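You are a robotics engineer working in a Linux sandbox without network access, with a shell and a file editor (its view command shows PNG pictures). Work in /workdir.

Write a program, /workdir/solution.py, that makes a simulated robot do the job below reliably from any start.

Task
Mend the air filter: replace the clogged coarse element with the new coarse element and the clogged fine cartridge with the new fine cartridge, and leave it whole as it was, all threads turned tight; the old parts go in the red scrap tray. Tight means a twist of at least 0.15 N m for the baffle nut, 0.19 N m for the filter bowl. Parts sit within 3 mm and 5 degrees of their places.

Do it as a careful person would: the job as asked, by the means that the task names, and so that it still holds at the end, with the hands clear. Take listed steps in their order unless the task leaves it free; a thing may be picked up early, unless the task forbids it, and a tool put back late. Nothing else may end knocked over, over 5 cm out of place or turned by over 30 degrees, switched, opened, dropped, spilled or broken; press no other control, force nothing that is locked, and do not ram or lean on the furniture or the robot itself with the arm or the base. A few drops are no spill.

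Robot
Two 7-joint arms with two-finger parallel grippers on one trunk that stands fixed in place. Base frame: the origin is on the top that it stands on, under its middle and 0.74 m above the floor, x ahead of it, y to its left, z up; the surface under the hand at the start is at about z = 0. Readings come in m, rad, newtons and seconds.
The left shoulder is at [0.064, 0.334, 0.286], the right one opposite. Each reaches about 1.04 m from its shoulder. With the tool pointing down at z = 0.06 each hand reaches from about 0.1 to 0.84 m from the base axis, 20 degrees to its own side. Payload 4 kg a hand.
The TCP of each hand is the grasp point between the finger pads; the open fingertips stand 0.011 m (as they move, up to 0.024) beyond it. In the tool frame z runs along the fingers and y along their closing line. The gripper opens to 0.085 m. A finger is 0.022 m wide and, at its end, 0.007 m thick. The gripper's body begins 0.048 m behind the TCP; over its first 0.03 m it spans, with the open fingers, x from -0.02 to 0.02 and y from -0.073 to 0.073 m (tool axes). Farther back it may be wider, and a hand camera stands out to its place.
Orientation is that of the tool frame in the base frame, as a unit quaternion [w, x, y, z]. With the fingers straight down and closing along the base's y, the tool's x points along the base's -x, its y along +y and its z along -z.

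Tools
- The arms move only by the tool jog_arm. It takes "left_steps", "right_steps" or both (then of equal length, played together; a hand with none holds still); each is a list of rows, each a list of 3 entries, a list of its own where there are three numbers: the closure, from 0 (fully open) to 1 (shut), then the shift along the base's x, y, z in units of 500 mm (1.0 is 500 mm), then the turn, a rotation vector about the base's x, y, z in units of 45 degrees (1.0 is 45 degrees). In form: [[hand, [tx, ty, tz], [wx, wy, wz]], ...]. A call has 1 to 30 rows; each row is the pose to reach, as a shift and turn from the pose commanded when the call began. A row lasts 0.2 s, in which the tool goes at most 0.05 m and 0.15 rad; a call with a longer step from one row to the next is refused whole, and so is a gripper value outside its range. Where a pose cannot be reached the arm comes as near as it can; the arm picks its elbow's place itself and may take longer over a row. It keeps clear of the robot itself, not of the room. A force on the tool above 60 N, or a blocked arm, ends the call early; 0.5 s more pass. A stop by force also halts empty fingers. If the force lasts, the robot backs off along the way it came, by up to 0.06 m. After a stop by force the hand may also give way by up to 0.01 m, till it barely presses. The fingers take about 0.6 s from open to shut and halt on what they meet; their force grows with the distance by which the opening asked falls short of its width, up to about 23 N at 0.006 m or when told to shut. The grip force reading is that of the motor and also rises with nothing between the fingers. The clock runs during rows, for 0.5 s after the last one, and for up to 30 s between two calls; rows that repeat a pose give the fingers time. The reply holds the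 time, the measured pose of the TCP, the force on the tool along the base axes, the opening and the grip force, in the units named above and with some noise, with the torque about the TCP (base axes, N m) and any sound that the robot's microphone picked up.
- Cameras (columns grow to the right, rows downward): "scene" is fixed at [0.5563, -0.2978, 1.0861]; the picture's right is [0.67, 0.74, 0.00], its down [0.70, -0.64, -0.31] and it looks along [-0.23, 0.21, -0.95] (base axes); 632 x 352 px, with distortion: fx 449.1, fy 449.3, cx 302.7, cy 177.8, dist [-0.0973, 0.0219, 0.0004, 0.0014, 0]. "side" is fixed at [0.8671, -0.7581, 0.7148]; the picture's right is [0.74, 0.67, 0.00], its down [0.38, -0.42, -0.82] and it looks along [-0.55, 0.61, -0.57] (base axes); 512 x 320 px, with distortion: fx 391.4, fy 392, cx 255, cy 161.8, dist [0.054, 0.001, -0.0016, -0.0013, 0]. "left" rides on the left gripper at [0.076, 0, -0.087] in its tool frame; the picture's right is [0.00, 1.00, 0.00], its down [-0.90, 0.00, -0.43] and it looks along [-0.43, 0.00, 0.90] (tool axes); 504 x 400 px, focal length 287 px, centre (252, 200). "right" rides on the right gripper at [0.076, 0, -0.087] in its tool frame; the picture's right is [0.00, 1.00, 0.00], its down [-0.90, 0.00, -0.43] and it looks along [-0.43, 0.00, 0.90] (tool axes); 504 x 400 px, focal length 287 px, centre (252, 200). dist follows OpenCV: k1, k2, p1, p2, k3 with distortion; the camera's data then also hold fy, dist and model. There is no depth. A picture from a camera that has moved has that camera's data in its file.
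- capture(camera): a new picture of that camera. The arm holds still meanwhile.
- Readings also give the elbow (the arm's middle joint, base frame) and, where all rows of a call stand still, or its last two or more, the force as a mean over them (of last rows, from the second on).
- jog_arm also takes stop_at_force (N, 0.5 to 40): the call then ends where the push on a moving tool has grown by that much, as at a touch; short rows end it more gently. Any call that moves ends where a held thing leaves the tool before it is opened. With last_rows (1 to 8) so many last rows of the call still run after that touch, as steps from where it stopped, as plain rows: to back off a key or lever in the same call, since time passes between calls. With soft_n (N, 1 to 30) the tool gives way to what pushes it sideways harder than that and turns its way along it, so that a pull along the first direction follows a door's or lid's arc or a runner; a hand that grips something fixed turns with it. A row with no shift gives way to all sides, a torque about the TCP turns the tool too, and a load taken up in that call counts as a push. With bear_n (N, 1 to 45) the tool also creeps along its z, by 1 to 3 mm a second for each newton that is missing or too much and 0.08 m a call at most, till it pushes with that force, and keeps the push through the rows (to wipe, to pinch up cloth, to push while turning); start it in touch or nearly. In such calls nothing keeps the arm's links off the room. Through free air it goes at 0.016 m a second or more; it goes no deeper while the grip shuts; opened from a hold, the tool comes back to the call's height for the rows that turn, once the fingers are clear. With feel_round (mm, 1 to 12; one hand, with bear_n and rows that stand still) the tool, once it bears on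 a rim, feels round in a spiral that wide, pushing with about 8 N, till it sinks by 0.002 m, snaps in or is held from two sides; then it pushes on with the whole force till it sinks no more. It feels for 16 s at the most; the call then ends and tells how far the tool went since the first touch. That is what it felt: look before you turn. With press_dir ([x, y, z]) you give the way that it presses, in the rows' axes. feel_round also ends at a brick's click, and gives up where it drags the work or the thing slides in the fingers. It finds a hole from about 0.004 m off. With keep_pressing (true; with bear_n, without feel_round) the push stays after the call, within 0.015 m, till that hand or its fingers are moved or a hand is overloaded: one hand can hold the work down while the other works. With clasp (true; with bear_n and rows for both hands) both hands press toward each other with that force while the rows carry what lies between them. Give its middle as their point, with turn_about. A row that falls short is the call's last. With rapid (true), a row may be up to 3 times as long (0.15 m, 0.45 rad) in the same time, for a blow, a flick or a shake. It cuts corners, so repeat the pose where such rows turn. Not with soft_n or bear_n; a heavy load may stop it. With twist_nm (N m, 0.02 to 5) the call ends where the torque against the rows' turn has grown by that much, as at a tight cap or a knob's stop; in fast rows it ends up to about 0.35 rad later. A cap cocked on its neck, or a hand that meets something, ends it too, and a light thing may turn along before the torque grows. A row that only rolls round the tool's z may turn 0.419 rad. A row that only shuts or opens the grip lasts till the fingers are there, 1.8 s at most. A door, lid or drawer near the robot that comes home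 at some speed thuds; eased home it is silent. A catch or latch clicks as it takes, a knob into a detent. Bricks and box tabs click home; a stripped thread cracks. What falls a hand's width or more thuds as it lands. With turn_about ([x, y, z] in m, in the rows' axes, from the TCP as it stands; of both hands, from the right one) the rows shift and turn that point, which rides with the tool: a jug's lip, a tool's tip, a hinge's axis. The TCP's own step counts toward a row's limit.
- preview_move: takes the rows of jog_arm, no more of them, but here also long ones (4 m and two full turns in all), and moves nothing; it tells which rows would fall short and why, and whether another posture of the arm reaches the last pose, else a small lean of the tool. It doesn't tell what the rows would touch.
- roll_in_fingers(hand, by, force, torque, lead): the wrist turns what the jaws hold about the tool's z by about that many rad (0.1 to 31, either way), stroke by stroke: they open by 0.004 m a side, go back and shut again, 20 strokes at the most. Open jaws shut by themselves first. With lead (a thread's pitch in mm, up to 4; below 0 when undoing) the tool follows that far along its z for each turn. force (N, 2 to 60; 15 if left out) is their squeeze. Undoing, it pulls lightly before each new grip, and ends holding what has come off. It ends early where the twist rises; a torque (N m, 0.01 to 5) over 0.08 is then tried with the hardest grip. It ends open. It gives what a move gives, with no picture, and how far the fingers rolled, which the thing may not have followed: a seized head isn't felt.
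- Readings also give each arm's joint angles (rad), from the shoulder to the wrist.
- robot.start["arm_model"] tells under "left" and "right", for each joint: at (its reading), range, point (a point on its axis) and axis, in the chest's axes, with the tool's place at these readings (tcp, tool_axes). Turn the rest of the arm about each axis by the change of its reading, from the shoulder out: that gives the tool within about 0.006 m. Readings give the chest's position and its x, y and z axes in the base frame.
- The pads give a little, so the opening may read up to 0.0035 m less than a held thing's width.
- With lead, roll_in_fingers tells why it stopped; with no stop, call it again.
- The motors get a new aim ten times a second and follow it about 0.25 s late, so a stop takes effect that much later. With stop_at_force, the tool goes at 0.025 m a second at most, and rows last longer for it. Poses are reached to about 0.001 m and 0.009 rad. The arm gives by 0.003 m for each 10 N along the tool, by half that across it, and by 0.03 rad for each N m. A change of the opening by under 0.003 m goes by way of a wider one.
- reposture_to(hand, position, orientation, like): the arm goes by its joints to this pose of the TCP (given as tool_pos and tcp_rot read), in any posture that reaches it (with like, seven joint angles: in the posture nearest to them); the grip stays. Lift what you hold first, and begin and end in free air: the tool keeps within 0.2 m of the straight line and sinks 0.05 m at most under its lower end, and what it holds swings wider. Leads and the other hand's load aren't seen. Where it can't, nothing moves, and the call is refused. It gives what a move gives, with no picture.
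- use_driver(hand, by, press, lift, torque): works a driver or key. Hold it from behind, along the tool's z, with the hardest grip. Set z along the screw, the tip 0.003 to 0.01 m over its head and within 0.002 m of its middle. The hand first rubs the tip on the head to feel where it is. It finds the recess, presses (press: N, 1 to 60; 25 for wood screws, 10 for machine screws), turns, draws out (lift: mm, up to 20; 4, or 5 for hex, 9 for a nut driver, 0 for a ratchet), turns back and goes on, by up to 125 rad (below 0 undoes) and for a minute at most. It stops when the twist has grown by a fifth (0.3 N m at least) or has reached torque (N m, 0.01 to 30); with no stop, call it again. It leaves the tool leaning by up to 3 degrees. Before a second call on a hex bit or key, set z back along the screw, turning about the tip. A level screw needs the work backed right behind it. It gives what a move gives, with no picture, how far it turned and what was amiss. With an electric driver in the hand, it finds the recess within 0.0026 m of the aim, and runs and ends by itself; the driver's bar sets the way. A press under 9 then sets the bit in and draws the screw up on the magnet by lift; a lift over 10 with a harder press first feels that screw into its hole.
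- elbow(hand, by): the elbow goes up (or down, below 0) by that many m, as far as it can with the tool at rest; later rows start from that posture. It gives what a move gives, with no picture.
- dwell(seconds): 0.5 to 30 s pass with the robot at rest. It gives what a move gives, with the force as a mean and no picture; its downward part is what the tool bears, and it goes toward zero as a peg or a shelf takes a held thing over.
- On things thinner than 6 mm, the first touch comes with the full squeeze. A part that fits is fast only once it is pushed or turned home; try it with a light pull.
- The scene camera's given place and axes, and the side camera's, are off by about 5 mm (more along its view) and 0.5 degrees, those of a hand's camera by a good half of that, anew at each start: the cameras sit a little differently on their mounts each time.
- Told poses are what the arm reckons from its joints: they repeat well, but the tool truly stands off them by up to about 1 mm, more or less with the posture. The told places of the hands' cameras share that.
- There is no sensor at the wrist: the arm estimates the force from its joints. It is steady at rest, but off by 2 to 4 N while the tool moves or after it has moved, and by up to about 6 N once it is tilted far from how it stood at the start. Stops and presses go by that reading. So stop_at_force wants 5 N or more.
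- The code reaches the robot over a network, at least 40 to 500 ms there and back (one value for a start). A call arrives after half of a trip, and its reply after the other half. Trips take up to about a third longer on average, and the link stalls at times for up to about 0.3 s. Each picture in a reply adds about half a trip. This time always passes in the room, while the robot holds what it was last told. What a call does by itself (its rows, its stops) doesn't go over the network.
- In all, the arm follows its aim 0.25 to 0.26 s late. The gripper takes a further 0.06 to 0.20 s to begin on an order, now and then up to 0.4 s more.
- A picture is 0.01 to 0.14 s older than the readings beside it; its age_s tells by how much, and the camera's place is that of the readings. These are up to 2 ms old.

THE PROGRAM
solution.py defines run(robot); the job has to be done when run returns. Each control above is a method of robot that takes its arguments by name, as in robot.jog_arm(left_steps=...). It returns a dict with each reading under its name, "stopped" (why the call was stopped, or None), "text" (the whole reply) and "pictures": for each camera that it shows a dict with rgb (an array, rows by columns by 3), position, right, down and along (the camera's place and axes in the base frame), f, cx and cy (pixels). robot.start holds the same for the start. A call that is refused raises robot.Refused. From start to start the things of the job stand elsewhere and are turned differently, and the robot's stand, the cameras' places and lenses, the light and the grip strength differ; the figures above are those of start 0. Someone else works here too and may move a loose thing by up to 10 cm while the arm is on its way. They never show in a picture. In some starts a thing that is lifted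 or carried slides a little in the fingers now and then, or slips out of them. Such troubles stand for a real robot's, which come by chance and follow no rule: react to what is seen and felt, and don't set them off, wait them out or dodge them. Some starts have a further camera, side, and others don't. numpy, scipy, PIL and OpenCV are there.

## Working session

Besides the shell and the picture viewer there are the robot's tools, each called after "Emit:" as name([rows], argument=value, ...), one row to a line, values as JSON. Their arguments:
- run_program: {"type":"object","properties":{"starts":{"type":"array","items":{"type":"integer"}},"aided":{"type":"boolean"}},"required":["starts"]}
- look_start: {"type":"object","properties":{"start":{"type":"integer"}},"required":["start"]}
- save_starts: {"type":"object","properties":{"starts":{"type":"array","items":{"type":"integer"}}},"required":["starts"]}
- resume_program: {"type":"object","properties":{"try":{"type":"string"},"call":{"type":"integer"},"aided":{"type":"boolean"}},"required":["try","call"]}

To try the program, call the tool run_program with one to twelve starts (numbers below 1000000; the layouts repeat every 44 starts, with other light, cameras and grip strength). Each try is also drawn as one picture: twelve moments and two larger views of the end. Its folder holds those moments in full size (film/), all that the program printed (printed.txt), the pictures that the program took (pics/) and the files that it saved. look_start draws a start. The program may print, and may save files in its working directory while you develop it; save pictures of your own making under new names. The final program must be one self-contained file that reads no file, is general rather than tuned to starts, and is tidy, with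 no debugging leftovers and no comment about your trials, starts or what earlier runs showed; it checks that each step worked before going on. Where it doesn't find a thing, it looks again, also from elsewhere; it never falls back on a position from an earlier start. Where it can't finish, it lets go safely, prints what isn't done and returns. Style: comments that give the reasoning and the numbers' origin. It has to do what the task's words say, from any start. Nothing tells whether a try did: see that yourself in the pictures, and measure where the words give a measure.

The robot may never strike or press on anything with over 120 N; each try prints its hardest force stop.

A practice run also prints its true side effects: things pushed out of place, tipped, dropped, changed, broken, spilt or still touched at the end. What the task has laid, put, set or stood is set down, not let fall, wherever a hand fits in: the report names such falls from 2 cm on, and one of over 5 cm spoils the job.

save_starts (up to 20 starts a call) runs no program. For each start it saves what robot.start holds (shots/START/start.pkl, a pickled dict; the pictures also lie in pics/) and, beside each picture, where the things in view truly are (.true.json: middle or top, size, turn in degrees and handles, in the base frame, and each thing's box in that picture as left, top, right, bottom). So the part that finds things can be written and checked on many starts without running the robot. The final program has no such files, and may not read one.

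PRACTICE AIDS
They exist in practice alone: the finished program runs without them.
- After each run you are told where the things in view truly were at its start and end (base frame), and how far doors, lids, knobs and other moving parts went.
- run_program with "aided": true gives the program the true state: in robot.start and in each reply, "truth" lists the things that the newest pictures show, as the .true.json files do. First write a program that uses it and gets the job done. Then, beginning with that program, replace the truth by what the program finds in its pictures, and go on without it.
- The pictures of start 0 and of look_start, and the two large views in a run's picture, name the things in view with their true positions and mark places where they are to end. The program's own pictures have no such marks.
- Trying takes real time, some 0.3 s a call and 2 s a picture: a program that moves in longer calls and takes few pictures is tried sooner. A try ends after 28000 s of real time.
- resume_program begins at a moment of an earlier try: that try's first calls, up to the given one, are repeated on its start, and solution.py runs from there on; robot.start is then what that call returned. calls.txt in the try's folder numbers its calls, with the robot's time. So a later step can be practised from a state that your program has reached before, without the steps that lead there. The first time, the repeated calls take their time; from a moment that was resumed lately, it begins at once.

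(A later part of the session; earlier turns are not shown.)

Emit:
run_program(starts=[8,9,18,20,21,22,23,24,25,26,27,28], aided=true)

```text
start 8: the program ran to its end; ended at 783 s after 268 calls; force stops 0; side effects: none; picture: runs/028_start8/film.png
truly, at the start (base frame, m): new coarse element middle [0.281, 0.034, 0.017], turned 154.0 degrees; new fine cartridge middle [0.198, 0.247, 0.028], turned -96.0 degrees; baffle nut middle [0.15, 0.132, 0.102], turned -90.0 degrees; filter bowl middle [0.15, 0.132, 0.109], turned -90.0 degrees; filter bowl middle [0.15, 0.028, 0.109], turned -90.0 degrees; clogged coarse element middle [0.15, 0.132, 0.079], turned -90.0 degrees; clogged fine cartridge middle [0.15, 0.028, 0.09], turned -90.0 degrees; red scrap tray top [0.155, -0.18, 0.004], turned -90.0 degrees; filter leaflet middle [0.478, 0.042, 0.133], turned -82.0 degrees
truly, at the end (base frame, m): new coarse element middle [0.15, 0.132, 0.079], turned -161.0 degrees; new fine cartridge middle [0.15, 0.028, 0.09], turned -72.0 degrees; baffle nut middle [0.15, 0.132, 0.102], turned -153.0 degrees; filter bowl middle [0.15, 0.132, 0.109], turned 58.0 degrees; filter bowl middle [0.15, 0.028, 0.109], turned 5.0 degrees; clogged coarse element middle [0.155, -0.147, 0.021], turned -112.0 degrees; clogged fine cartridge middle [0.153, -0.199, 0.032], turned 135.0 degrees; red scrap tray top [0.155, -0.18, 0.004], turned -90.0 degrees; filter leaflet middle [0.478, 0.042, 0.133], turned -82.0 degrees; red scrap tray middle [0.155, -0.18, 0.018], turned -90.0 degrees
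Both inserts are replaced, all threads are tight, the old parts are in the tray.
t 783 calls 268

start 9: the program ran to its end; ended at 768 s after 256 calls; force stops 0; side effects: none; picture: runs/028_start9/film.png
truly, at the start (base frame, m): new coarse element middle [0.213, 0.015, 0.017], turned -92.0 degrees; new fine cartridge middle [0.268, -0.226, 0.028], turned -82.0 degrees; baffle nut middle [0.318, -0.1, 0.102], turned 0.0 degrees; filter bowl middle [0.318, -0.1, 0.109], turned 0.0 degrees; filter bowl middle [0.422, -0.1, 0.109], turned 0.0 degrees; clogged coarse element middle [0.318, -0.1, 0.079], turned 0.0 degrees; clogged fine cartridge middle [0.422, -0.1, 0.09], turned 0.0 degrees; red scrap tray top [0.63, -0.095, 0.004], turned 0.0 degrees; filter leaflet middle [0.489, 0.127, 0.133], turned -2.0 degrees
truly, at the end (base frame, m): new coarse element middle [0.318, -0.099, 0.079], turned -132.0 degrees; new fine cartridge middle [0.422, -0.099, 0.09], turned -97.0 degrees; baffle nut middle [0.318, -0.1, 0.102], turned 39.0 degrees; filter bowl middle [0.318, -0.1, 0.109], turned 10.0 degrees; filter bowl middle [0.422, -0.1, 0.109], turned 142.0 degrees; clogged coarse element middle [0.605, -0.096, 0.021], turned -11.0 degrees; clogged fine cartridge middle [0.665, -0.09, 0.032], turned -91.0 degrees; red scrap tray top [0.63, -0.095, 0.004], turned 0.0 degrees; filter leaflet middle [0.489, 0.127, 0.133], turned -2.0 degrees; red scrap tray middle [0.63, -0.095, 0.018], turned 0.0 degrees
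Both inserts are replaced, all threads are tight, the old parts are in the tray.
t 767 calls 256

start 18: the program ran to its end; ended at 913 s after 295 calls; force stops 0; side effects: none; picture: runs/028_start18/film.png
truly, at the start (base frame, m): new coarse element middle [0.378, -0.15, 0.017], turned 79.0 degrees; new fine cartridge middle [0.104, 0.184, 0.028], turned -83.0 degrees; baffle nut middle [0.2, -0.118, 0.102], turned -90.0 degrees; filter bowl middle [0.2, -0.118, 0.109], turned -90.0 degrees; filter bowl middle [0.2, -0.222, 0.109], turned -90.0 degrees; clogged coarse element middle [0.2, -0.118, 0.079], turned -90.0 degrees; clogged fine cartridge middle [0.2, -0.222, 0.09], turned -90.0 degrees; red scrap tray top [0.205, -0.43, 0.004], turned -90.0 degrees; filter leaflet middle [0.524, -0.088, 0.133], turned -95.0 degrees; red scrap tray middle [0.205, -0.43, 0.018], turned -90.0 degrees
truly, at the end (base frame, m): new coarse element middle [0.2, -0.118, 0.079], turned 44.0 degrees; new fine cartridge middle [0.2, -0.223, 0.09], turned -80.0 degrees; baffle nut middle [0.2, -0.118, 0.102], turned -151.0 degrees; filter bowl middle [0.2, -0.118, 0.109], turned -46.0 degrees; filter bowl middle [0.2, -0.222, 0.109], turned 48.0 degrees; clogged coarse element middle [0.207, -0.37, 0.021], turned -135.0 degrees; clogged fine cartridge middle [0.206, -0.42, 0.032], turned -157.0 degrees; red scrap tray top [0.205, -0.43, 0.004], turned -90.0 degrees; filter leaflet middle [0.524, -0.088, 0.133], turned -95.0 degrees; red scrap tray middle [0.205, -0.43, 0.018], turned -90.0 degrees
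Setback: the fingers shut to 0.000 m, not on the new element
Both inserts are replaced, all threads are tight, the old parts are in the tray.
t 913 calls 295

start 20: the program ran to its end; ended at 797 s after 251 calls; force stops 0; side effects: none; picture: runs/028_start20/film.png
truly, at the start (base frame, m): new coarse element middle [0.12, -0.072, 0.017], turned 119.0 degrees; new fine cartridge middle [0.346, -0.211, 0.028], turned 169.0 degrees; baffle nut middle [0.318, -0.1, 0.102], turned 0.0 degrees; filter bowl middle [0.318, -0.1, 0.109], turned 0.0 degrees; filter bowl middle [0.422, -0.1, 0.109], turned 0.0 degrees; clogged coarse element middle [0.318, -0.1, 0.079], turned 0.0 degrees; clogged fine cartridge middle [0.422, -0.1, 0.09], turned 0.0 degrees; red scrap tray top [0.63, -0.095, 0.004], turned 0.0 degrees; filter leaflet middle [0.321, 0.125, 0.133], turned 0.0 degrees; red scrap tray middle [0.63, -0.095, 0.018], turned 0.0 degrees
truly, at the end (base frame, m): new coarse element middle [0.317, -0.1, 0.079], turned 153.0 degrees; new fine cartridge middle [0.422, -0.1, 0.09], turned -158.0 degrees; baffle nut middle [0.318, -0.1, 0.102], turned 81.0 degrees; filter bowl middle [0.318, -0.1, 0.109], turned 109.0 degrees; filter bowl middle [0.422, -0.1, 0.109], turned 101.0 degrees; clogged coarse element middle [0.612, -0.099, 0.021], turned 3.0 degrees; clogged fine cartridge middle [0.677, -0.101, 0.032], turned -67.0 degrees; red scrap tray top [0.63, -0.095, 0.004], turned 0.0 degrees; filter leaflet middle [0.321, 0.125, 0.133], turned 0.0 degrees; red scrap tray middle [0.63, -0.095, 0.018], turned 0.0 degrees
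Both inserts are replaced, all threads are tight, the old parts are in the tray.
t 797 calls 251

start 21: the program ran to its end; ended at 848 s after 286 calls; force stops 0; side effects: none; picture: runs/028_start21/film.png
truly, at the start (base frame, m): new coarse element middle [0.208, -0.152, 0.017], turned -76.0 degrees; new fine cartridge middle [0.183, 0.094, 0.028], turned 155.0 degrees; baffle nut middle [0.318, -0.1, 0.102], turned 0.0 degrees; filter bowl middle [0.318, -0.1, 0.109], turned 0.0 degrees; filter bowl middle [0.422, -0.1, 0.109], turned 0.0 degrees; clogged coarse element middle [0.318, -0.1, 0.079], turned 0.0 degrees; clogged fine cartridge middle [0.422, -0.1, 0.09], turned 0.0 degrees; red scrap tray top [0.63, -0.095, 0.004], turned 0.0 degrees; filter leaflet middle [0.443, 0.083, 0.133], turned 0.0 degrees
truly, at the end (base frame, m): new coarse element middle [0.318, -0.1, 0.079], turned -68.0 degrees; new fine cartridge middle [0.422, -0.099, 0.09], turned 58.0 degrees; baffle nut middle [0.318, -0.1, 0.102], turned 81.0 degrees; filter bowl middle [0.318, -0.1, 0.109], turned 23.0 degrees; filter bowl middle [0.422, -0.1, 0.109], turned 112.0 degrees; clogged coarse element middle [0.611, -0.093, 0.021], turned -10.0 degrees; clogged fine cartridge middle [0.675, -0.093, 0.032], turned -67.0 degrees; red scrap tray top [0.63, -0.095, 0.004], turned 0.0 degrees; filter leaflet middle [0.443, 0.083, 0.133], turned 0.0 degrees; red scrap tray middle [0.63, -0.095, 0.018], turned 0.0 degrees
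Both inserts are replaced, all threads are tight, the old parts are in the tray.
t 848 calls 286

start 22: the program ran to its end; ended at 818 s after 277 calls; force stops 0; side effects: none; picture: runs/028_start22/film.png
truly, at the start (base frame, m): new coarse element middle [0.118, -0.24, 0.017], turned -98.0 degrees; new fine cartridge middle [0.306, -0.238, 0.028], turned 155.0 degrees; baffle nut middle [0.318, -0.1, 0.102], turned 0.0 degrees; filter bowl middle [0.318, -0.1, 0.109], turned 0.0 degrees; filter bowl middle [0.422, -0.1, 0.109], turned 0.0 degrees; clogged coarse element middle [0.318, -0.1, 0.079], turned 0.0 degrees; clogged fine cartridge middle [0.422, -0.1, 0.09], turned 0.0 degrees; red scrap tray top [0.63, -0.095, 0.004], turned 0.0 degrees; filter leaflet middle [0.402, 0.186, 0.133], turned 8.0 degrees
truly, at the end (base frame, m): new coarse element middle [0.319, -0.1, 0.079], turned -91.0 degrees; new fine cartridge middle [0.423, -0.1, 0.09], turned -170.0 degrees; baffle nut middle [0.318, -0.1, 0.102], turned 95.0 degrees; filter bowl middle [0.318, -0.1, 0.109], turned 59.0 degrees; filter bowl middle [0.422, -0.1, 0.109], turned 113.0 degrees; clogged coarse element middle [0.612, -0.098, 0.021], turned -11.0 degrees; clogged fine cartridge middle [0.665, -0.098, 0.032], turned -90.0 degrees; red scrap tray top [0.63, -0.095, 0.004], turned 0.0 degrees; filter leaflet middle [0.402, 0.186, 0.133], turned 8.0 degrees; red scrap tray middle [0.63, -0.095, 0.018], turned 0.0 degrees
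Setback: the fingers shut to 0.000 m, not on the new element
Both inserts are replaced, all threads are tight, the old parts are in the tray.
t 818 calls 277

start 23: the program ran to its end; ended at 813 s after 284 calls; force stops 0; side effects: none; picture: runs/028_start23/film.png
truly, at the start (base frame, m): new coarse element middle [0.066, -0.214, 0.017], turned 16.0 degrees; new fine cartridge middle [0.2, -0.052, 0.028], turned 160.0 degrees; baffle nut middle [0.318, -0.1, 0.102], turned 0.0 degrees; filter bowl middle [0.318, -0.1, 0.109], turned 0.0 degrees; filter bowl middle [0.422, -0.1, 0.109], turned 0.0 degrees; clogged coarse element middle [0.318, -0.1, 0.079], turned 0.0 degrees; clogged fine cartridge middle [0.422, -0.1, 0.09], turned 0.0 degrees; red scrap tray top [0.63, -0.095, 0.004], turned 0.0 degrees; filter leaflet middle [0.333, 0.121, 0.133], turned 7.0 degrees; red scrap tray middle [0.63, -0.095, 0.018], turned 0.0 degrees
truly, at the end (base frame, m): new coarse element middle [0.319, -0.1, 0.079], turned -19.0 degrees; new fine cartridge middle [0.422, -0.1, 0.09], turned 111.0 degrees; baffle nut middle [0.318, -0.1, 0.102], turned -7.0 degrees; filter bowl middle [0.318, -0.1, 0.109], turned -32.0 degrees; filter bowl middle [0.422, -0.1, 0.109], turned 42.0 degrees; clogged coarse element middle [0.613, -0.097, 0.021], turned -11.0 degrees; clogged fine cartridge middle [0.674, -0.098, 0.032], turned -70.0 degrees; red scrap tray top [0.63, -0.095, 0.004], turned 0.0 degrees; filter leaflet middle [0.333, 0.121, 0.133], turned 7.0 degrees; red scrap tray middle [0.63, -0.095, 0.018], turned 0.0 degrees
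Setback: the baffle nut slipped out of the fingers
Setback: the fingers shut to 0.000 m, not on the new cartridge
Both inserts are replaced, all threads are tight, the old parts are in the tray.
t 812 calls 284

start 24: the program ran to its end; ended at 728 s after 240 calls; force stops 0; side effects: none; picture: runs/028_start24/film.png
truly, at the start (base frame, m): new coarse element middle [0.183, 0.238, 0.017], turned 71.0 degrees; new fine cartridge middle [0.054, 0.128, 0.028], turned 41.0 degrees; baffle nut middle [0.2, 0.082, 0.102], turned -90.0 degrees; filter bowl middle [0.2, 0.082, 0.109], turned -90.0 degrees; filter bowl middle [0.2, -0.022, 0.109], turned -90.0 degrees; clogged coarse element middle [0.2, 0.082, 0.079], turned -90.0 degrees; clogged fine cartridge middle [0.2, -0.022, 0.09], turned -90.0 degrees; red scrap tray top [0.205, -0.23, 0.004], turned -90.0 degrees; filter leaflet middle [0.455, 0.067, 0.133], turned -69.0 degrees; parts bin middle [0.6, 0.49, 0.063], turned -87.0 degrees; red scrap tray middle [0.205, -0.23, 0.018], turned -90.0 degrees
truly, at the end (base frame, m): new coarse element middle [0.2, 0.083, 0.079], turned 113.0 degrees; new fine cartridge middle [0.2, -0.022, 0.09], turned 18.0 degrees; baffle nut middle [0.2, 0.082, 0.102], turned -18.0 degrees; filter bowl middle [0.2, 0.082, 0.109], turned 49.0 degrees; filter bowl middle [0.2, -0.022, 0.109], turned 59.0 degrees; clogged coarse element middle [0.226, -0.214, 0.021], turned 146.0 degrees; clogged fine cartridge middle [0.211, -0.175, 0.032], turned -80.0 degrees; red scrap tray top [0.205, -0.23, 0.004], turned -90.0 degrees; filter leaflet middle [0.455, 0.067, 0.133], turned -69.0 degrees; red scrap tray middle [0.205, -0.23, 0.018],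 turned -90.0 degrees
Both inserts are replaced, all threads are tight, the old parts are in the tray.
t 728 calls 240

start 25: the program ran to its end; ended at 835 s after 289 calls; force stops 0; side effects: none; picture: runs/028_start25/film.png
truly, at the start (base frame, m): new coarse element middle [0.109, -0.049, 0.017], turned -10.0 degrees; new fine cartridge middle [0.206, -0.148, 0.028], turned 17.0 degrees; baffle nut middle [0.318, -0.1, 0.102], turned 0.0 degrees; filter bowl middle [0.318, -0.1, 0.109], turned 0.0 degrees; filter bowl middle [0.422, -0.1, 0.109], turned 0.0 degrees; clogged coarse element middle [0.318, -0.1, 0.079], turned 0.0 degrees; clogged fine cartridge middle [0.422, -0.1, 0.09], turned 0.0 degrees; red scrap tray top [0.63, -0.095, 0.004], turned 0.0 degrees; filter leaflet middle [0.288, 0.114, 0.133], turned -6.0 degrees; red scrap tray middle [0.63, -0.095, 0.018], turned 0.0 degrees
truly, at the end (base frame, m): new coarse element middle [0.318, -0.1, 0.079], turned 34.0 degrees; new fine cartridge middle [0.423, -0.1, 0.09], turned -39.0 degrees; baffle nut middle [0.318, -0.1, 0.102], turned 40.0 degrees; filter bowl middle [0.318, -0.1, 0.109], turned 12.0 degrees; filter bowl middle [0.422, -0.1, 0.109], turned 154.0 degrees; clogged coarse element middle [0.612, -0.095, 0.021], turned -11.0 degrees; clogged fine cartridge middle [0.668, -0.095, 0.032], turned -68.0 degrees; red scrap tray top [0.63, -0.095, 0.004], turned 0.0 degrees; filter leaflet middle [0.288, 0.114, 0.133], turned -6.0 degrees; red scrap tray middle [0.63, -0.095, 0.018], turned 0.0 degrees
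Both inserts are replaced, all threads are tight, the old parts are in the tray.
t 834 calls 289

start 26: the program ran to its end; ended at 776 s after 279 calls; force stops 0; side effects: none; picture: runs/028_start26/film.png
truly, at the start (base frame, m): new coarse element middle [0.188, 0.097, 0.017], turned -168.0 degrees; new fine cartridge middle [0.239, -0.186, 0.028], turned 2.0 degrees; baffle nut middle [0.318, -0.1, 0.102], turned 0.0 degrees; filter bowl middle [0.318, -0.1, 0.109], turned 0.0 degrees; filter bowl middle [0.422, -0.1, 0.109], turned 0.0 degrees; clogged coarse element middle [0.318, -0.1, 0.079], turned 0.0 degrees; clogged fine cartridge middle [0.422, -0.1, 0.09], turned 0.0 degrees; red scrap tray top [0.63, -0.095, 0.004], turned 0.0 degrees; filter leaflet middle [0.456, 0.152, 0.133], turned 3.0 degrees
truly, at the end (base frame, m): new coarse element middle [0.319, -0.099, 0.079], turned 71.0 degrees; new fine cartridge middle [0.422, -0.1, 0.09], turned -44.0 degrees; baffle nut middle [0.318, -0.1, 0.102], turned 57.0 degrees; filter bowl middle [0.318, -0.1, 0.109], turned 25.0 degrees; filter bowl middle [0.422, -0.1, 0.109], turned 149.0 degrees; clogged coarse element middle [0.612, -0.087, 0.021], turned -11.0 degrees; clogged fine cartridge middle [0.676, -0.088, 0.032], turned -90.0 degrees; red scrap tray top [0.63, -0.095, 0.004], turned 0.0 degrees; filter leaflet middle [0.456, 0.152, 0.133], turned 3.0 degrees; red scrap tray middle [0.63, -0.095, 0.018], turned 0.0 degrees
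Both inserts are replaced, all threads are tight, the old parts are in the tray.
t 776 calls 279

start 27: the program ran to its end; ended at 757 s after 251 calls; force stops 0; side effects: none; picture: runs/028_start27/film.png
truly, at the start (base frame, m): new coarse element middle [0.216, 0.218, 0.017], turned 171.0 degrees; new fine cartridge middle [0.303, 0.265, 0.028], turned 32.0 degrees; baffle nut middle [0.2, 0.082, 0.102], turned -90.0 degrees; filter bowl middle [0.2, 0.082, 0.109], turned -90.0 degrees; filter bowl middle [0.2, -0.022, 0.109], turned -90.0 degrees; clogged coarse element middle [0.2, 0.082, 0.079], turned -90.0 degrees; clogged fine cartridge middle [0.2, -0.022, 0.09], turned -90.0 degrees; red scrap tray top [0.205, -0.23, 0.004], turned -90.0 degrees; filter leaflet middle [0.474, -0.009, 0.133], turned -70.0 degrees; red scrap tray middle [0.205, -0.23, 0.018], turned -90.0 degrees
truly, at the end (base frame, m): new coarse element middle [0.2, 0.082, 0.079], turned 170.0 degrees; new fine cartridge middle [0.2, -0.021, 0.09], turned 33.0 degrees; baffle nut middle [0.2, 0.082, 0.102], turned -28.0 degrees; filter bowl middle [0.2, 0.082, 0.109], turned 86.0 degrees; filter bowl middle [0.2, -0.022, 0.109], turned 79.0 degrees; clogged coarse element middle [0.218, -0.213, 0.021], turned 158.0 degrees; clogged fine cartridge middle [0.203, -0.175, 0.032], turned -90.0 degrees; red scrap tray top [0.205, -0.23, 0.004], turned -90.0 degrees; filter leaflet middle [0.474, -0.009, 0.133], turned -70.0 degrees; red scrap tray middle [0.205, -0.23, 0.018], turned -90.0 degrees
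Both inserts are replaced, all threads are tight, the old parts are in the tray.
t 757 calls 251

start 28: the program ran to its end; ended at 730 s after 249 calls; force stops 0; side effects: none; picture: runs/028_start28/film.png
truly, at the start (base frame, m): new coarse element middle [0.233, 0.299, 0.017], turned -46.0 degrees; new fine cartridge middle [0.354, 0.14, 0.028], turned 93.0 degrees; baffle nut middle [0.2, 0.082, 0.102], turned -90.0 degrees; filter bowl middle [0.2, 0.082, 0.109], turned -90.0 degrees; filter bowl middle [0.2, -0.022, 0.109], turned -90.0 degrees; clogged coarse element middle [0.2, 0.082, 0.079], turned -90.0 degrees; clogged fine cartridge middle [0.2, -0.022, 0.09], turned -90.0 degrees; red scrap tray top [0.205, -0.23, 0.004], turned -90.0 degrees; filter leaflet middle [0.53, -0.011, 0.133], turned -93.0 degrees; red scrap tray middle [0.205, -0.23, 0.018], turned -90.0 degrees
truly, at the end (base frame, m): new coarse element middle [0.2, 0.082, 0.079], turned -57.0 degrees; new fine cartridge middle [0.2, -0.021, 0.09], turned 104.0 degrees; baffle nut middle [0.2, 0.082, 0.102], turned -110.0 degrees; filter bowl middle [0.2, 0.082, 0.109], turned -57.0 degrees; filter bowl middle [0.2, -0.022, 0.109], turned -21.0 degrees; clogged coarse element middle [0.217, -0.21, 0.021], turned 146.0 degrees; clogged fine cartridge middle [0.204, -0.182, 0.032], turned -112.0 degrees; red scrap tray top [0.205, -0.23, 0.004], turned -90.0 degrees; filter leaflet middle [0.53, -0.011, 0.133], turned -93.0 degrees; red scrap tray middle [0.205, -0.23, 0.018], turned -90.0 degrees
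Both inserts are replaced, all threads are tight, the old parts are in the tray.
t 730 calls 249
```

```bash
cd /workdir && ./build.sh && wc -l solution.py src/*.py && cat build.sh && ls runs | tail -5
```

```text
2116 solution.py
  2116 solution.py
   295 src/a_head.py
   339 src/b_vision.py
   337 src/c_motion.py
   484 src/d_room.py
   661 src/e_job.py
  4232 total
#!/bin/bash
# build.sh [devfile]
cd /workdir; cat src/a_head.py src/b_vision.py src/c_motion.py src/d_room.py src/e_job.py > core.py; cp core.py solution.py
for f in "$@"; do cat $f >> solution.py; done
python -c "import ast;ast.parse(open('solution.py').read())"; wc -l solution.py
028_start26
028_start27
028_start28
028_start8
028_start9
```

```bash
cd /workdir && cat src/a_head.py
```

```text
"""Service a two-stage air filter with a two-armed robot.

The fixed cameras give a rough map of the bench, a hand camera refines each place just before the
hand goes there, and touch gives the last millimetre. All lengths are in metres, all angles in
radians. The sizes of parts, furniture and robot were measured in pictures and by touch.
"""
import itertools
from contextlib import suppress
from dataclasses import dataclass, field, replace

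import cv2
import numpy as np
from scipy.sparse.csgraph import dijkstra
from scipy.spatial.transform import Rotation

UP = np.array([0.0, 0.0, 1.0])
TURN = 2 * np.pi
FULL_OPENING = 0.085
MOST_SLIDE = 0.014  # a load that touches down this much early may just have slid in the fingers
HOVER = 0.135       # with the TCP this high the fingers clear any loose part, wherever it has gone

PLATE = np.array([0.125, 0.055, 0.005])     # half length, half width, thickness
STATION_OFFSET = 0.052                      # from the plate's middle to either filter
HOUSING_TOP = 0.062
TRAY = np.array([0.085, 0.065, 0.035])      # half length, half width, height
TRAY_FLOOR = 0.004
BIN = np.array([0.075, 0.118, 0.125])       # the yellow parts bin, likewise
CAMERA = np.array([0.076, 0, -0.087])       # a hand camera's place in the tool frame
LEAFLET = np.array([0.21, 0.153, 0.265])    # half width, how far its face leans back, height


@dataclass(frozen=True)
class Kind:
    """What a kind of part is like. All are round, so a foot point and an axis give their pose."""
    radius: float
    height: float
    width: float            # the opening that the fingers read when they hold it
    grip: float             # the TCP's height above its foot when it is held
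    seat: float             # its foot's height when it is fitted
    shape: tuple            # the cylinders that a camera sees: (radius, from, to)
    reversible: bool        # whether its ends are alike
    pitch: float = 0.0      # of its thread, if it has one
    travel: float = 0.0     # from where the thread takes to where it is home
    twists: tuple = ()      # tightening torques in N m: the one aimed at, then ones that will do


# The fingertips reach 0.023 m past the TCP. The grips keep them above the bench for the flat nut,
# above the neck for the inserts and above the collar for a bowl. Of the clear bowls only the collar
# and the drain plug show. The twists are twice what the job asks, then a fifth more than it asks.
BOWL = Kind(0.0255, 0.094, 0.0485, 0.054, HOUSING_TOP, ((0.0255, 0, 0.018), (0.007, 0.075, 0.087)),
            False, 0.002, 0.004, (0.38, 0.3, 0.23))
NUT = Kind(0.0155, 0.013, 0.0307, 0.0265, 0.096, ((0.0155, 0, 0.013),),
           True, 0.001, 0.006, (0.3, 0.24, 0.18))
ELEMENT = Kind(0.013, 0.034, 0.0257, 0.04, HOUSING_TOP, ((0.013, 0, 0.034),), True)
CARTRIDGE = Kind(0.014, 0.055, 0.028, 0.044, HOUSING_TOP, ((0.014, 0, 0.055),), False)


@dataclass(eq=False)
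class Part:
    name: str
    kind: Kind
    colours: tuple              # the one that tells it apart, then any other that it has
    station: "Station"
    place: str                  # "filter", "bench", "hand", "tray" or "lost"
    foot: np.ndarray = None     # for a lost part, where it was last known to be
    axis: np.ndarray = field(default_factory=UP.copy)
    rise: float = 0.0           # how far up its thread the turns so far should have brought it
    fallen: bool = False        # whether it has slipped from the fingers and not been held since
    crowded: bool = False       # whether its neighbours have to make room for the hand
    sure: bool = True           # whether it is known which of its ends is the foot
    misses: list = field(default_factory=list)      # places where it seemed to be, and was not

    @property
    def middle(self):
        return self.foot + self.axis * self.kind.height / 2

    @property
    def anchor(self):
        """The middle of the piece of it that shows best."""
        return self.foot + self.axis * np.mean(self.kind.shape[0][1:])

    @property
    def upright(self):
        return self.axis[2] > 0.9

    @property
    def lying(self):
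        return abs(self.axis[2]) < 0.5

    def span(self, rot):
        """The opening at which the fingers of a hand so turned hold it: end to end, or across."""
        return self.kind.height if abs(self.axis @ rot[:, 1]) > 0.7 else self.kind.width

    def hold(self, pos, rot):
        """Its foot and axis in the tool frame, once the pads have centred it and lined it up."""
        middle, axis = (self.middle - pos) @ rot * (1, 0, 1), self.axis @ rot
        axis = unit(axis * ((0, 1, 0) if abs(axis[1]) > 0.7 else (1, 0, 1)))
        return middle - axis * self.kind.height / 2, axis

    def turn_over(self):
        self.foot, self.axis = self.foot + self.axis * self.kind.height, -self.axis


@dataclass(eq=False)
class Station:
    """One of the two filters on the plate."""
    side: int                   # the end of the plate that it is on
    pin: tuple                  # radius and top of the stud or spigot in its middle
    centre: np.ndarray = None
    felt: bool = False          # whether the centre was found by touch, not only seen
    arm: "Arm" = None


class Setback(Exception):
    """A step did not work; the caller may try again in another way."""


# ------------------------------------------------------------------------------------ geometry

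def rotation(vector):
    return Rotation.from_rotvec(vector).as_matrix()


def rotation_vector(matrix):
    return Rotation.from_matrix(matrix).as_rotvec()


def spin(angle):
    """Rotation (or a stack of rotations) about the vertical."""
    return rotation(np.multiply.outer(angle, UP))


def hand_rotation(yaw, lean=0.0):
    """Fingers down, closing along a level line; a positive lean raises the camera's side."""
    return spin(yaw) @ np.diag([-1.0, 1.0, -1.0]) @ rotation(np.multiply.outer(lean, [0, 1.0, 0]))


def unit(vector):
    return vector / np.maximum(np.linalg.norm(vector, axis=-1, keepdims=True), 1e-9)


def frame_along(axis):
    """A right-handed frame whose z is the given axis."""
    side = unit(np.cross(UP if abs(axis[2]) < 0.9 else [1.0, 0, 0], axis))
    return np.stack([side, np.cross(axis, side), axis], axis=1)


def grid(*ranges):
    return np.array(list(itertools.product(*ranges)), float)


def at_height(point, height):
    return np.array([point[0], point[1], height])


def placed(poses, points):
    """Points given in a thing's own frame, for each of its poses (x, y, yaw) on the bench."""
    poses = np.atleast_2d(poses)
    shift = np.pad(poses[:, :2], ((0, 0), (0, 1)))
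    return np.atleast_2d(points) @ spin(poses[:, 2]).transpose(0, 2, 1) + shift[:, None]


def rectangle(half_x, half_y, height, count=12):
    along = np.linspace(-1, 1, count)
    rim = np.vstack([grid(along, (-1, 1)), grid((-1, 1), along[1:-1])])
    return np.column_stack([rim * [half_x, half_y], np.full(len(rim), height)])


def climb(score, start, step, halvings=4):
    """Pattern search for the best score near start. Returns the score and where it is."""
    best, step = np.array(start, float), np.array(step, float)
    moves = grid(*[(0, -1, 1) if size else (0,) for size in step])
    for _ in range(halvings + 1):
        for _ in range(12):
            scores = score(best + moves * step)
            choice = np.argmax(scores)
            best += moves[choice] * step
            if choice == 0:
                break
        step /= 2
    return scores[choice], best


class Chain:
    """One arm's kinematics, for many postures at once."""

    def __init__(self, start, side):
        model = start["arm_model"][side]
        chest, origin = np.array(start["chest axes"]).T, np.array(start["chest position"])
        self.zero = np.array(model["at"])
        self.low, self.high = np.array(model["range"]).T
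        self.points = np.array(model["point"]) @ chest.T + origin
        self.axes = unit(np.array(model["axis"]) @ chest.T)
        self.tcp = chest @ model["tcp"] + origin
        self.rot = rotation(rotation_vector(chest @ np.array(model["tool_axes"]).T))
        self.skews = [np.cross(np.eye(3), axis) for axis in self.axes]

    def forward(self, joints):
        """The TCP, the tool's axes, and each joint's point and axis."""
        change = (np.atleast_2d(joints) - self.zero)[:, :, None, None]
        rot, shift = np.tile(np.eye(3), (len(change), 1, 1)), np.zeros((len(change), 3))
        points, axes = [], []
        for k, skew in enumerate(self.skews):
            points.append(rot @ self.points[k] + shift)
            axes.append(rot @ self.axes[k])
            rot = rot @ (np.eye(3) + np.sin(change[:, k]) * skew
                         + (1 - np.cos(change[:, k])) * (skew @ skew))
            shift = points[-1] - rot @ self.points[k]
        return rot @ self.tcp + shift, rot @ self.rot, np.stack(points, 1), np.stack(axes, 1)

    def inverse(self, pos, rot, near=None):
        """Joint angles for tool poses, NaN where there are none.

        The third joint, which swings the elbow, is held: at zero (elbow up) or as in near.
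        """
        pos, rot = np.reshape(pos, (-1, 3)), np.reshape(rot, (-1, 3, 3))
        count = max(len(pos), len(rot))
        pos, rot = np.broadcast_to(pos, (count, 3)), np.broadcast_to(rot, (count, 3, 3))
        if near is None:
            joints = np.tile([0, 0.6, 0, 1.8, 0, 0.74, 0], (count, 1))
            out = pos - 0.3 * rot[:, :, 2] - self.points[0]
            joints[:, 0] = np.arctan2(out[:, 1], out[:, 0]) * np.sign(self.axes[0, 2])
            twist = self.forward(joints)[1].transpose(0, 2, 1) @ rot
            sense = np.sign(self.axes[6] @ self.rot[:, 2])
            joints[:, 6] = sense * np.arctan2(twist[:, 1, 0] - twist[:, 0, 1],
                                              twist[:, 0, 0] + twist[:, 1, 1])
        else:
            joints = np.array(np.broadcast_to(near, (count, 7)))
        for _ in range(25):
            tcp, tool, points, axes = self.forward(joints)
            error = np.hstack([pos - tcp, 0.3 * rotation_vector(rot @ tool.transpose(0, 2, 1))])
            if np.abs(error).max() < 1e-4:
                break
            slopes = np.concatenate([np.cross(axes, tcp[:, None] - points), 0.3 * axes], axis=2)
            slopes[:, 2] = 0
            step = np.linalg.solve(slopes @ slopes.transpose(0, 2, 1) + 1e-4 * np.eye(7),
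                                   slopes @ error[..., None])[..., 0]
            joints += step / np.maximum(1, 2 * np.abs(step).max(axis=1, keepdims=True))
        if near is None:
            joints = (joints + np.pi) % TURN - np.pi
        joints[np.abs(error).max(axis=1) > 1e-3] = np.nan
        return joints

    def usable(self, joints, slack=1.0):
        """Whether postures keep off the joints' ends.

        The wrist's roll gets the widest berth: near its end the arm swings the elbow out instead.
        """
        berth = slack * np.array([0.15, 0.1, 0, 0.03, 0.9, 0.1, 0.6])
        stretch = slack * np.array([0, 0, 0, 0.2, 0, 0, 0])
        return ((joints > self.low + berth + stretch) & (joints < self.high - berth)).all(axis=-1)


def hand_balls(opening):
    """The hand as balls (x, y, z, radius) in the tool frame; the first twelve are the fingers."""
    tip = np.interp(opening, [0.03, 0.05, 0.07, 0.085], [0.023, 0.0205, 0.016, 0.011])
    knuckle = np.interp(opening, [0, 0.085], [0.032, 0.075])
    sides = (-1, 1)
    balls = [(x * 0.006, y * (opening / 2 + 0.0065), tip - back, 0.0065)
             for back in (0.006, 0.018, 0.030) for x in sides for y in sides]
    balls += [(x * 0.007, y * (reach - 0.014), z, 0.014) for x in sides for y in sides
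              for reach, z in ((knuckle, -0.028), (knuckle / 2 + 0.036, -0.052), (0.068, -0.076))]
    balls += [(0, y * 0.02, -0.068, 0.022) for y in sides]                          # palm
    balls += [(0, 0, z, 0.04) for z in (-0.115, -0.15, -0.19, -0.23, -0.27)]        # body
    balls += [(0.08, 0, -0.095, 0.023), (0.05, 0, -0.1, 0.02), (-0.04, 0, -0.097, 0.023)]  # camera
    balls += [(0.056, y, -0.15, 0.026) for y in (-0.025, 0, 0.025)]                 # wrist camera
    return np.array(balls)


def link_balls(points):
    """Centres and radii of balls along the upper arm and the forearm."""
    share = np.linspace(0, 1, 8)[:, None]
    upper = points[:, None, 1] + share[1:] * (points[:, None, 3] - points[:, None, 1])
    fore = points[:, None, 3] + share[1:] * (points[:, None, 5] - points[:, None, 3])
    return np.concatenate([upper, fore], axis=1), np.repeat([0.06, 0.055], 7)


def arm_balls(chain, joints, on_hand):
    """Centres (for each posture) and radii of the balls on the hand, then those of the links."""
    tcp, rot, points, _ = chain.forward(joints)
    centres, radii = link_balls(points)
    hand = on_hand[:, :3] @ rot.transpose(0, 2, 1) + tcp[:, None]
    return np.concatenate([hand, centres], axis=1), np.concatenate([on_hand[:, 3], radii])


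# The robot's mast as rods (one end, the other end, radius): its foot, bracket, pole and head.
MAST = [((0, 0, 0), (0, 0, 0.05), 0.055), ((-0.09, 0, 0.095), (0.05, 0, 0.095), 0.04),
        ((0, 0, 0.11), (-0.155, 0, 0.74), 0.027), ((-0.15, 0, 0.78), (-0.12, 0, 0.86), 0.055)]


def column(chain):
    """An arm's column and shoulder, as rods."""
    shoulder = at_height(chain.points[0], chain.points[1, 2])
    return [(at_height(shoulder, 0), shoulder, 0.049), (shoulder - 0.05 * UP, shoulder, 0.064)]
```

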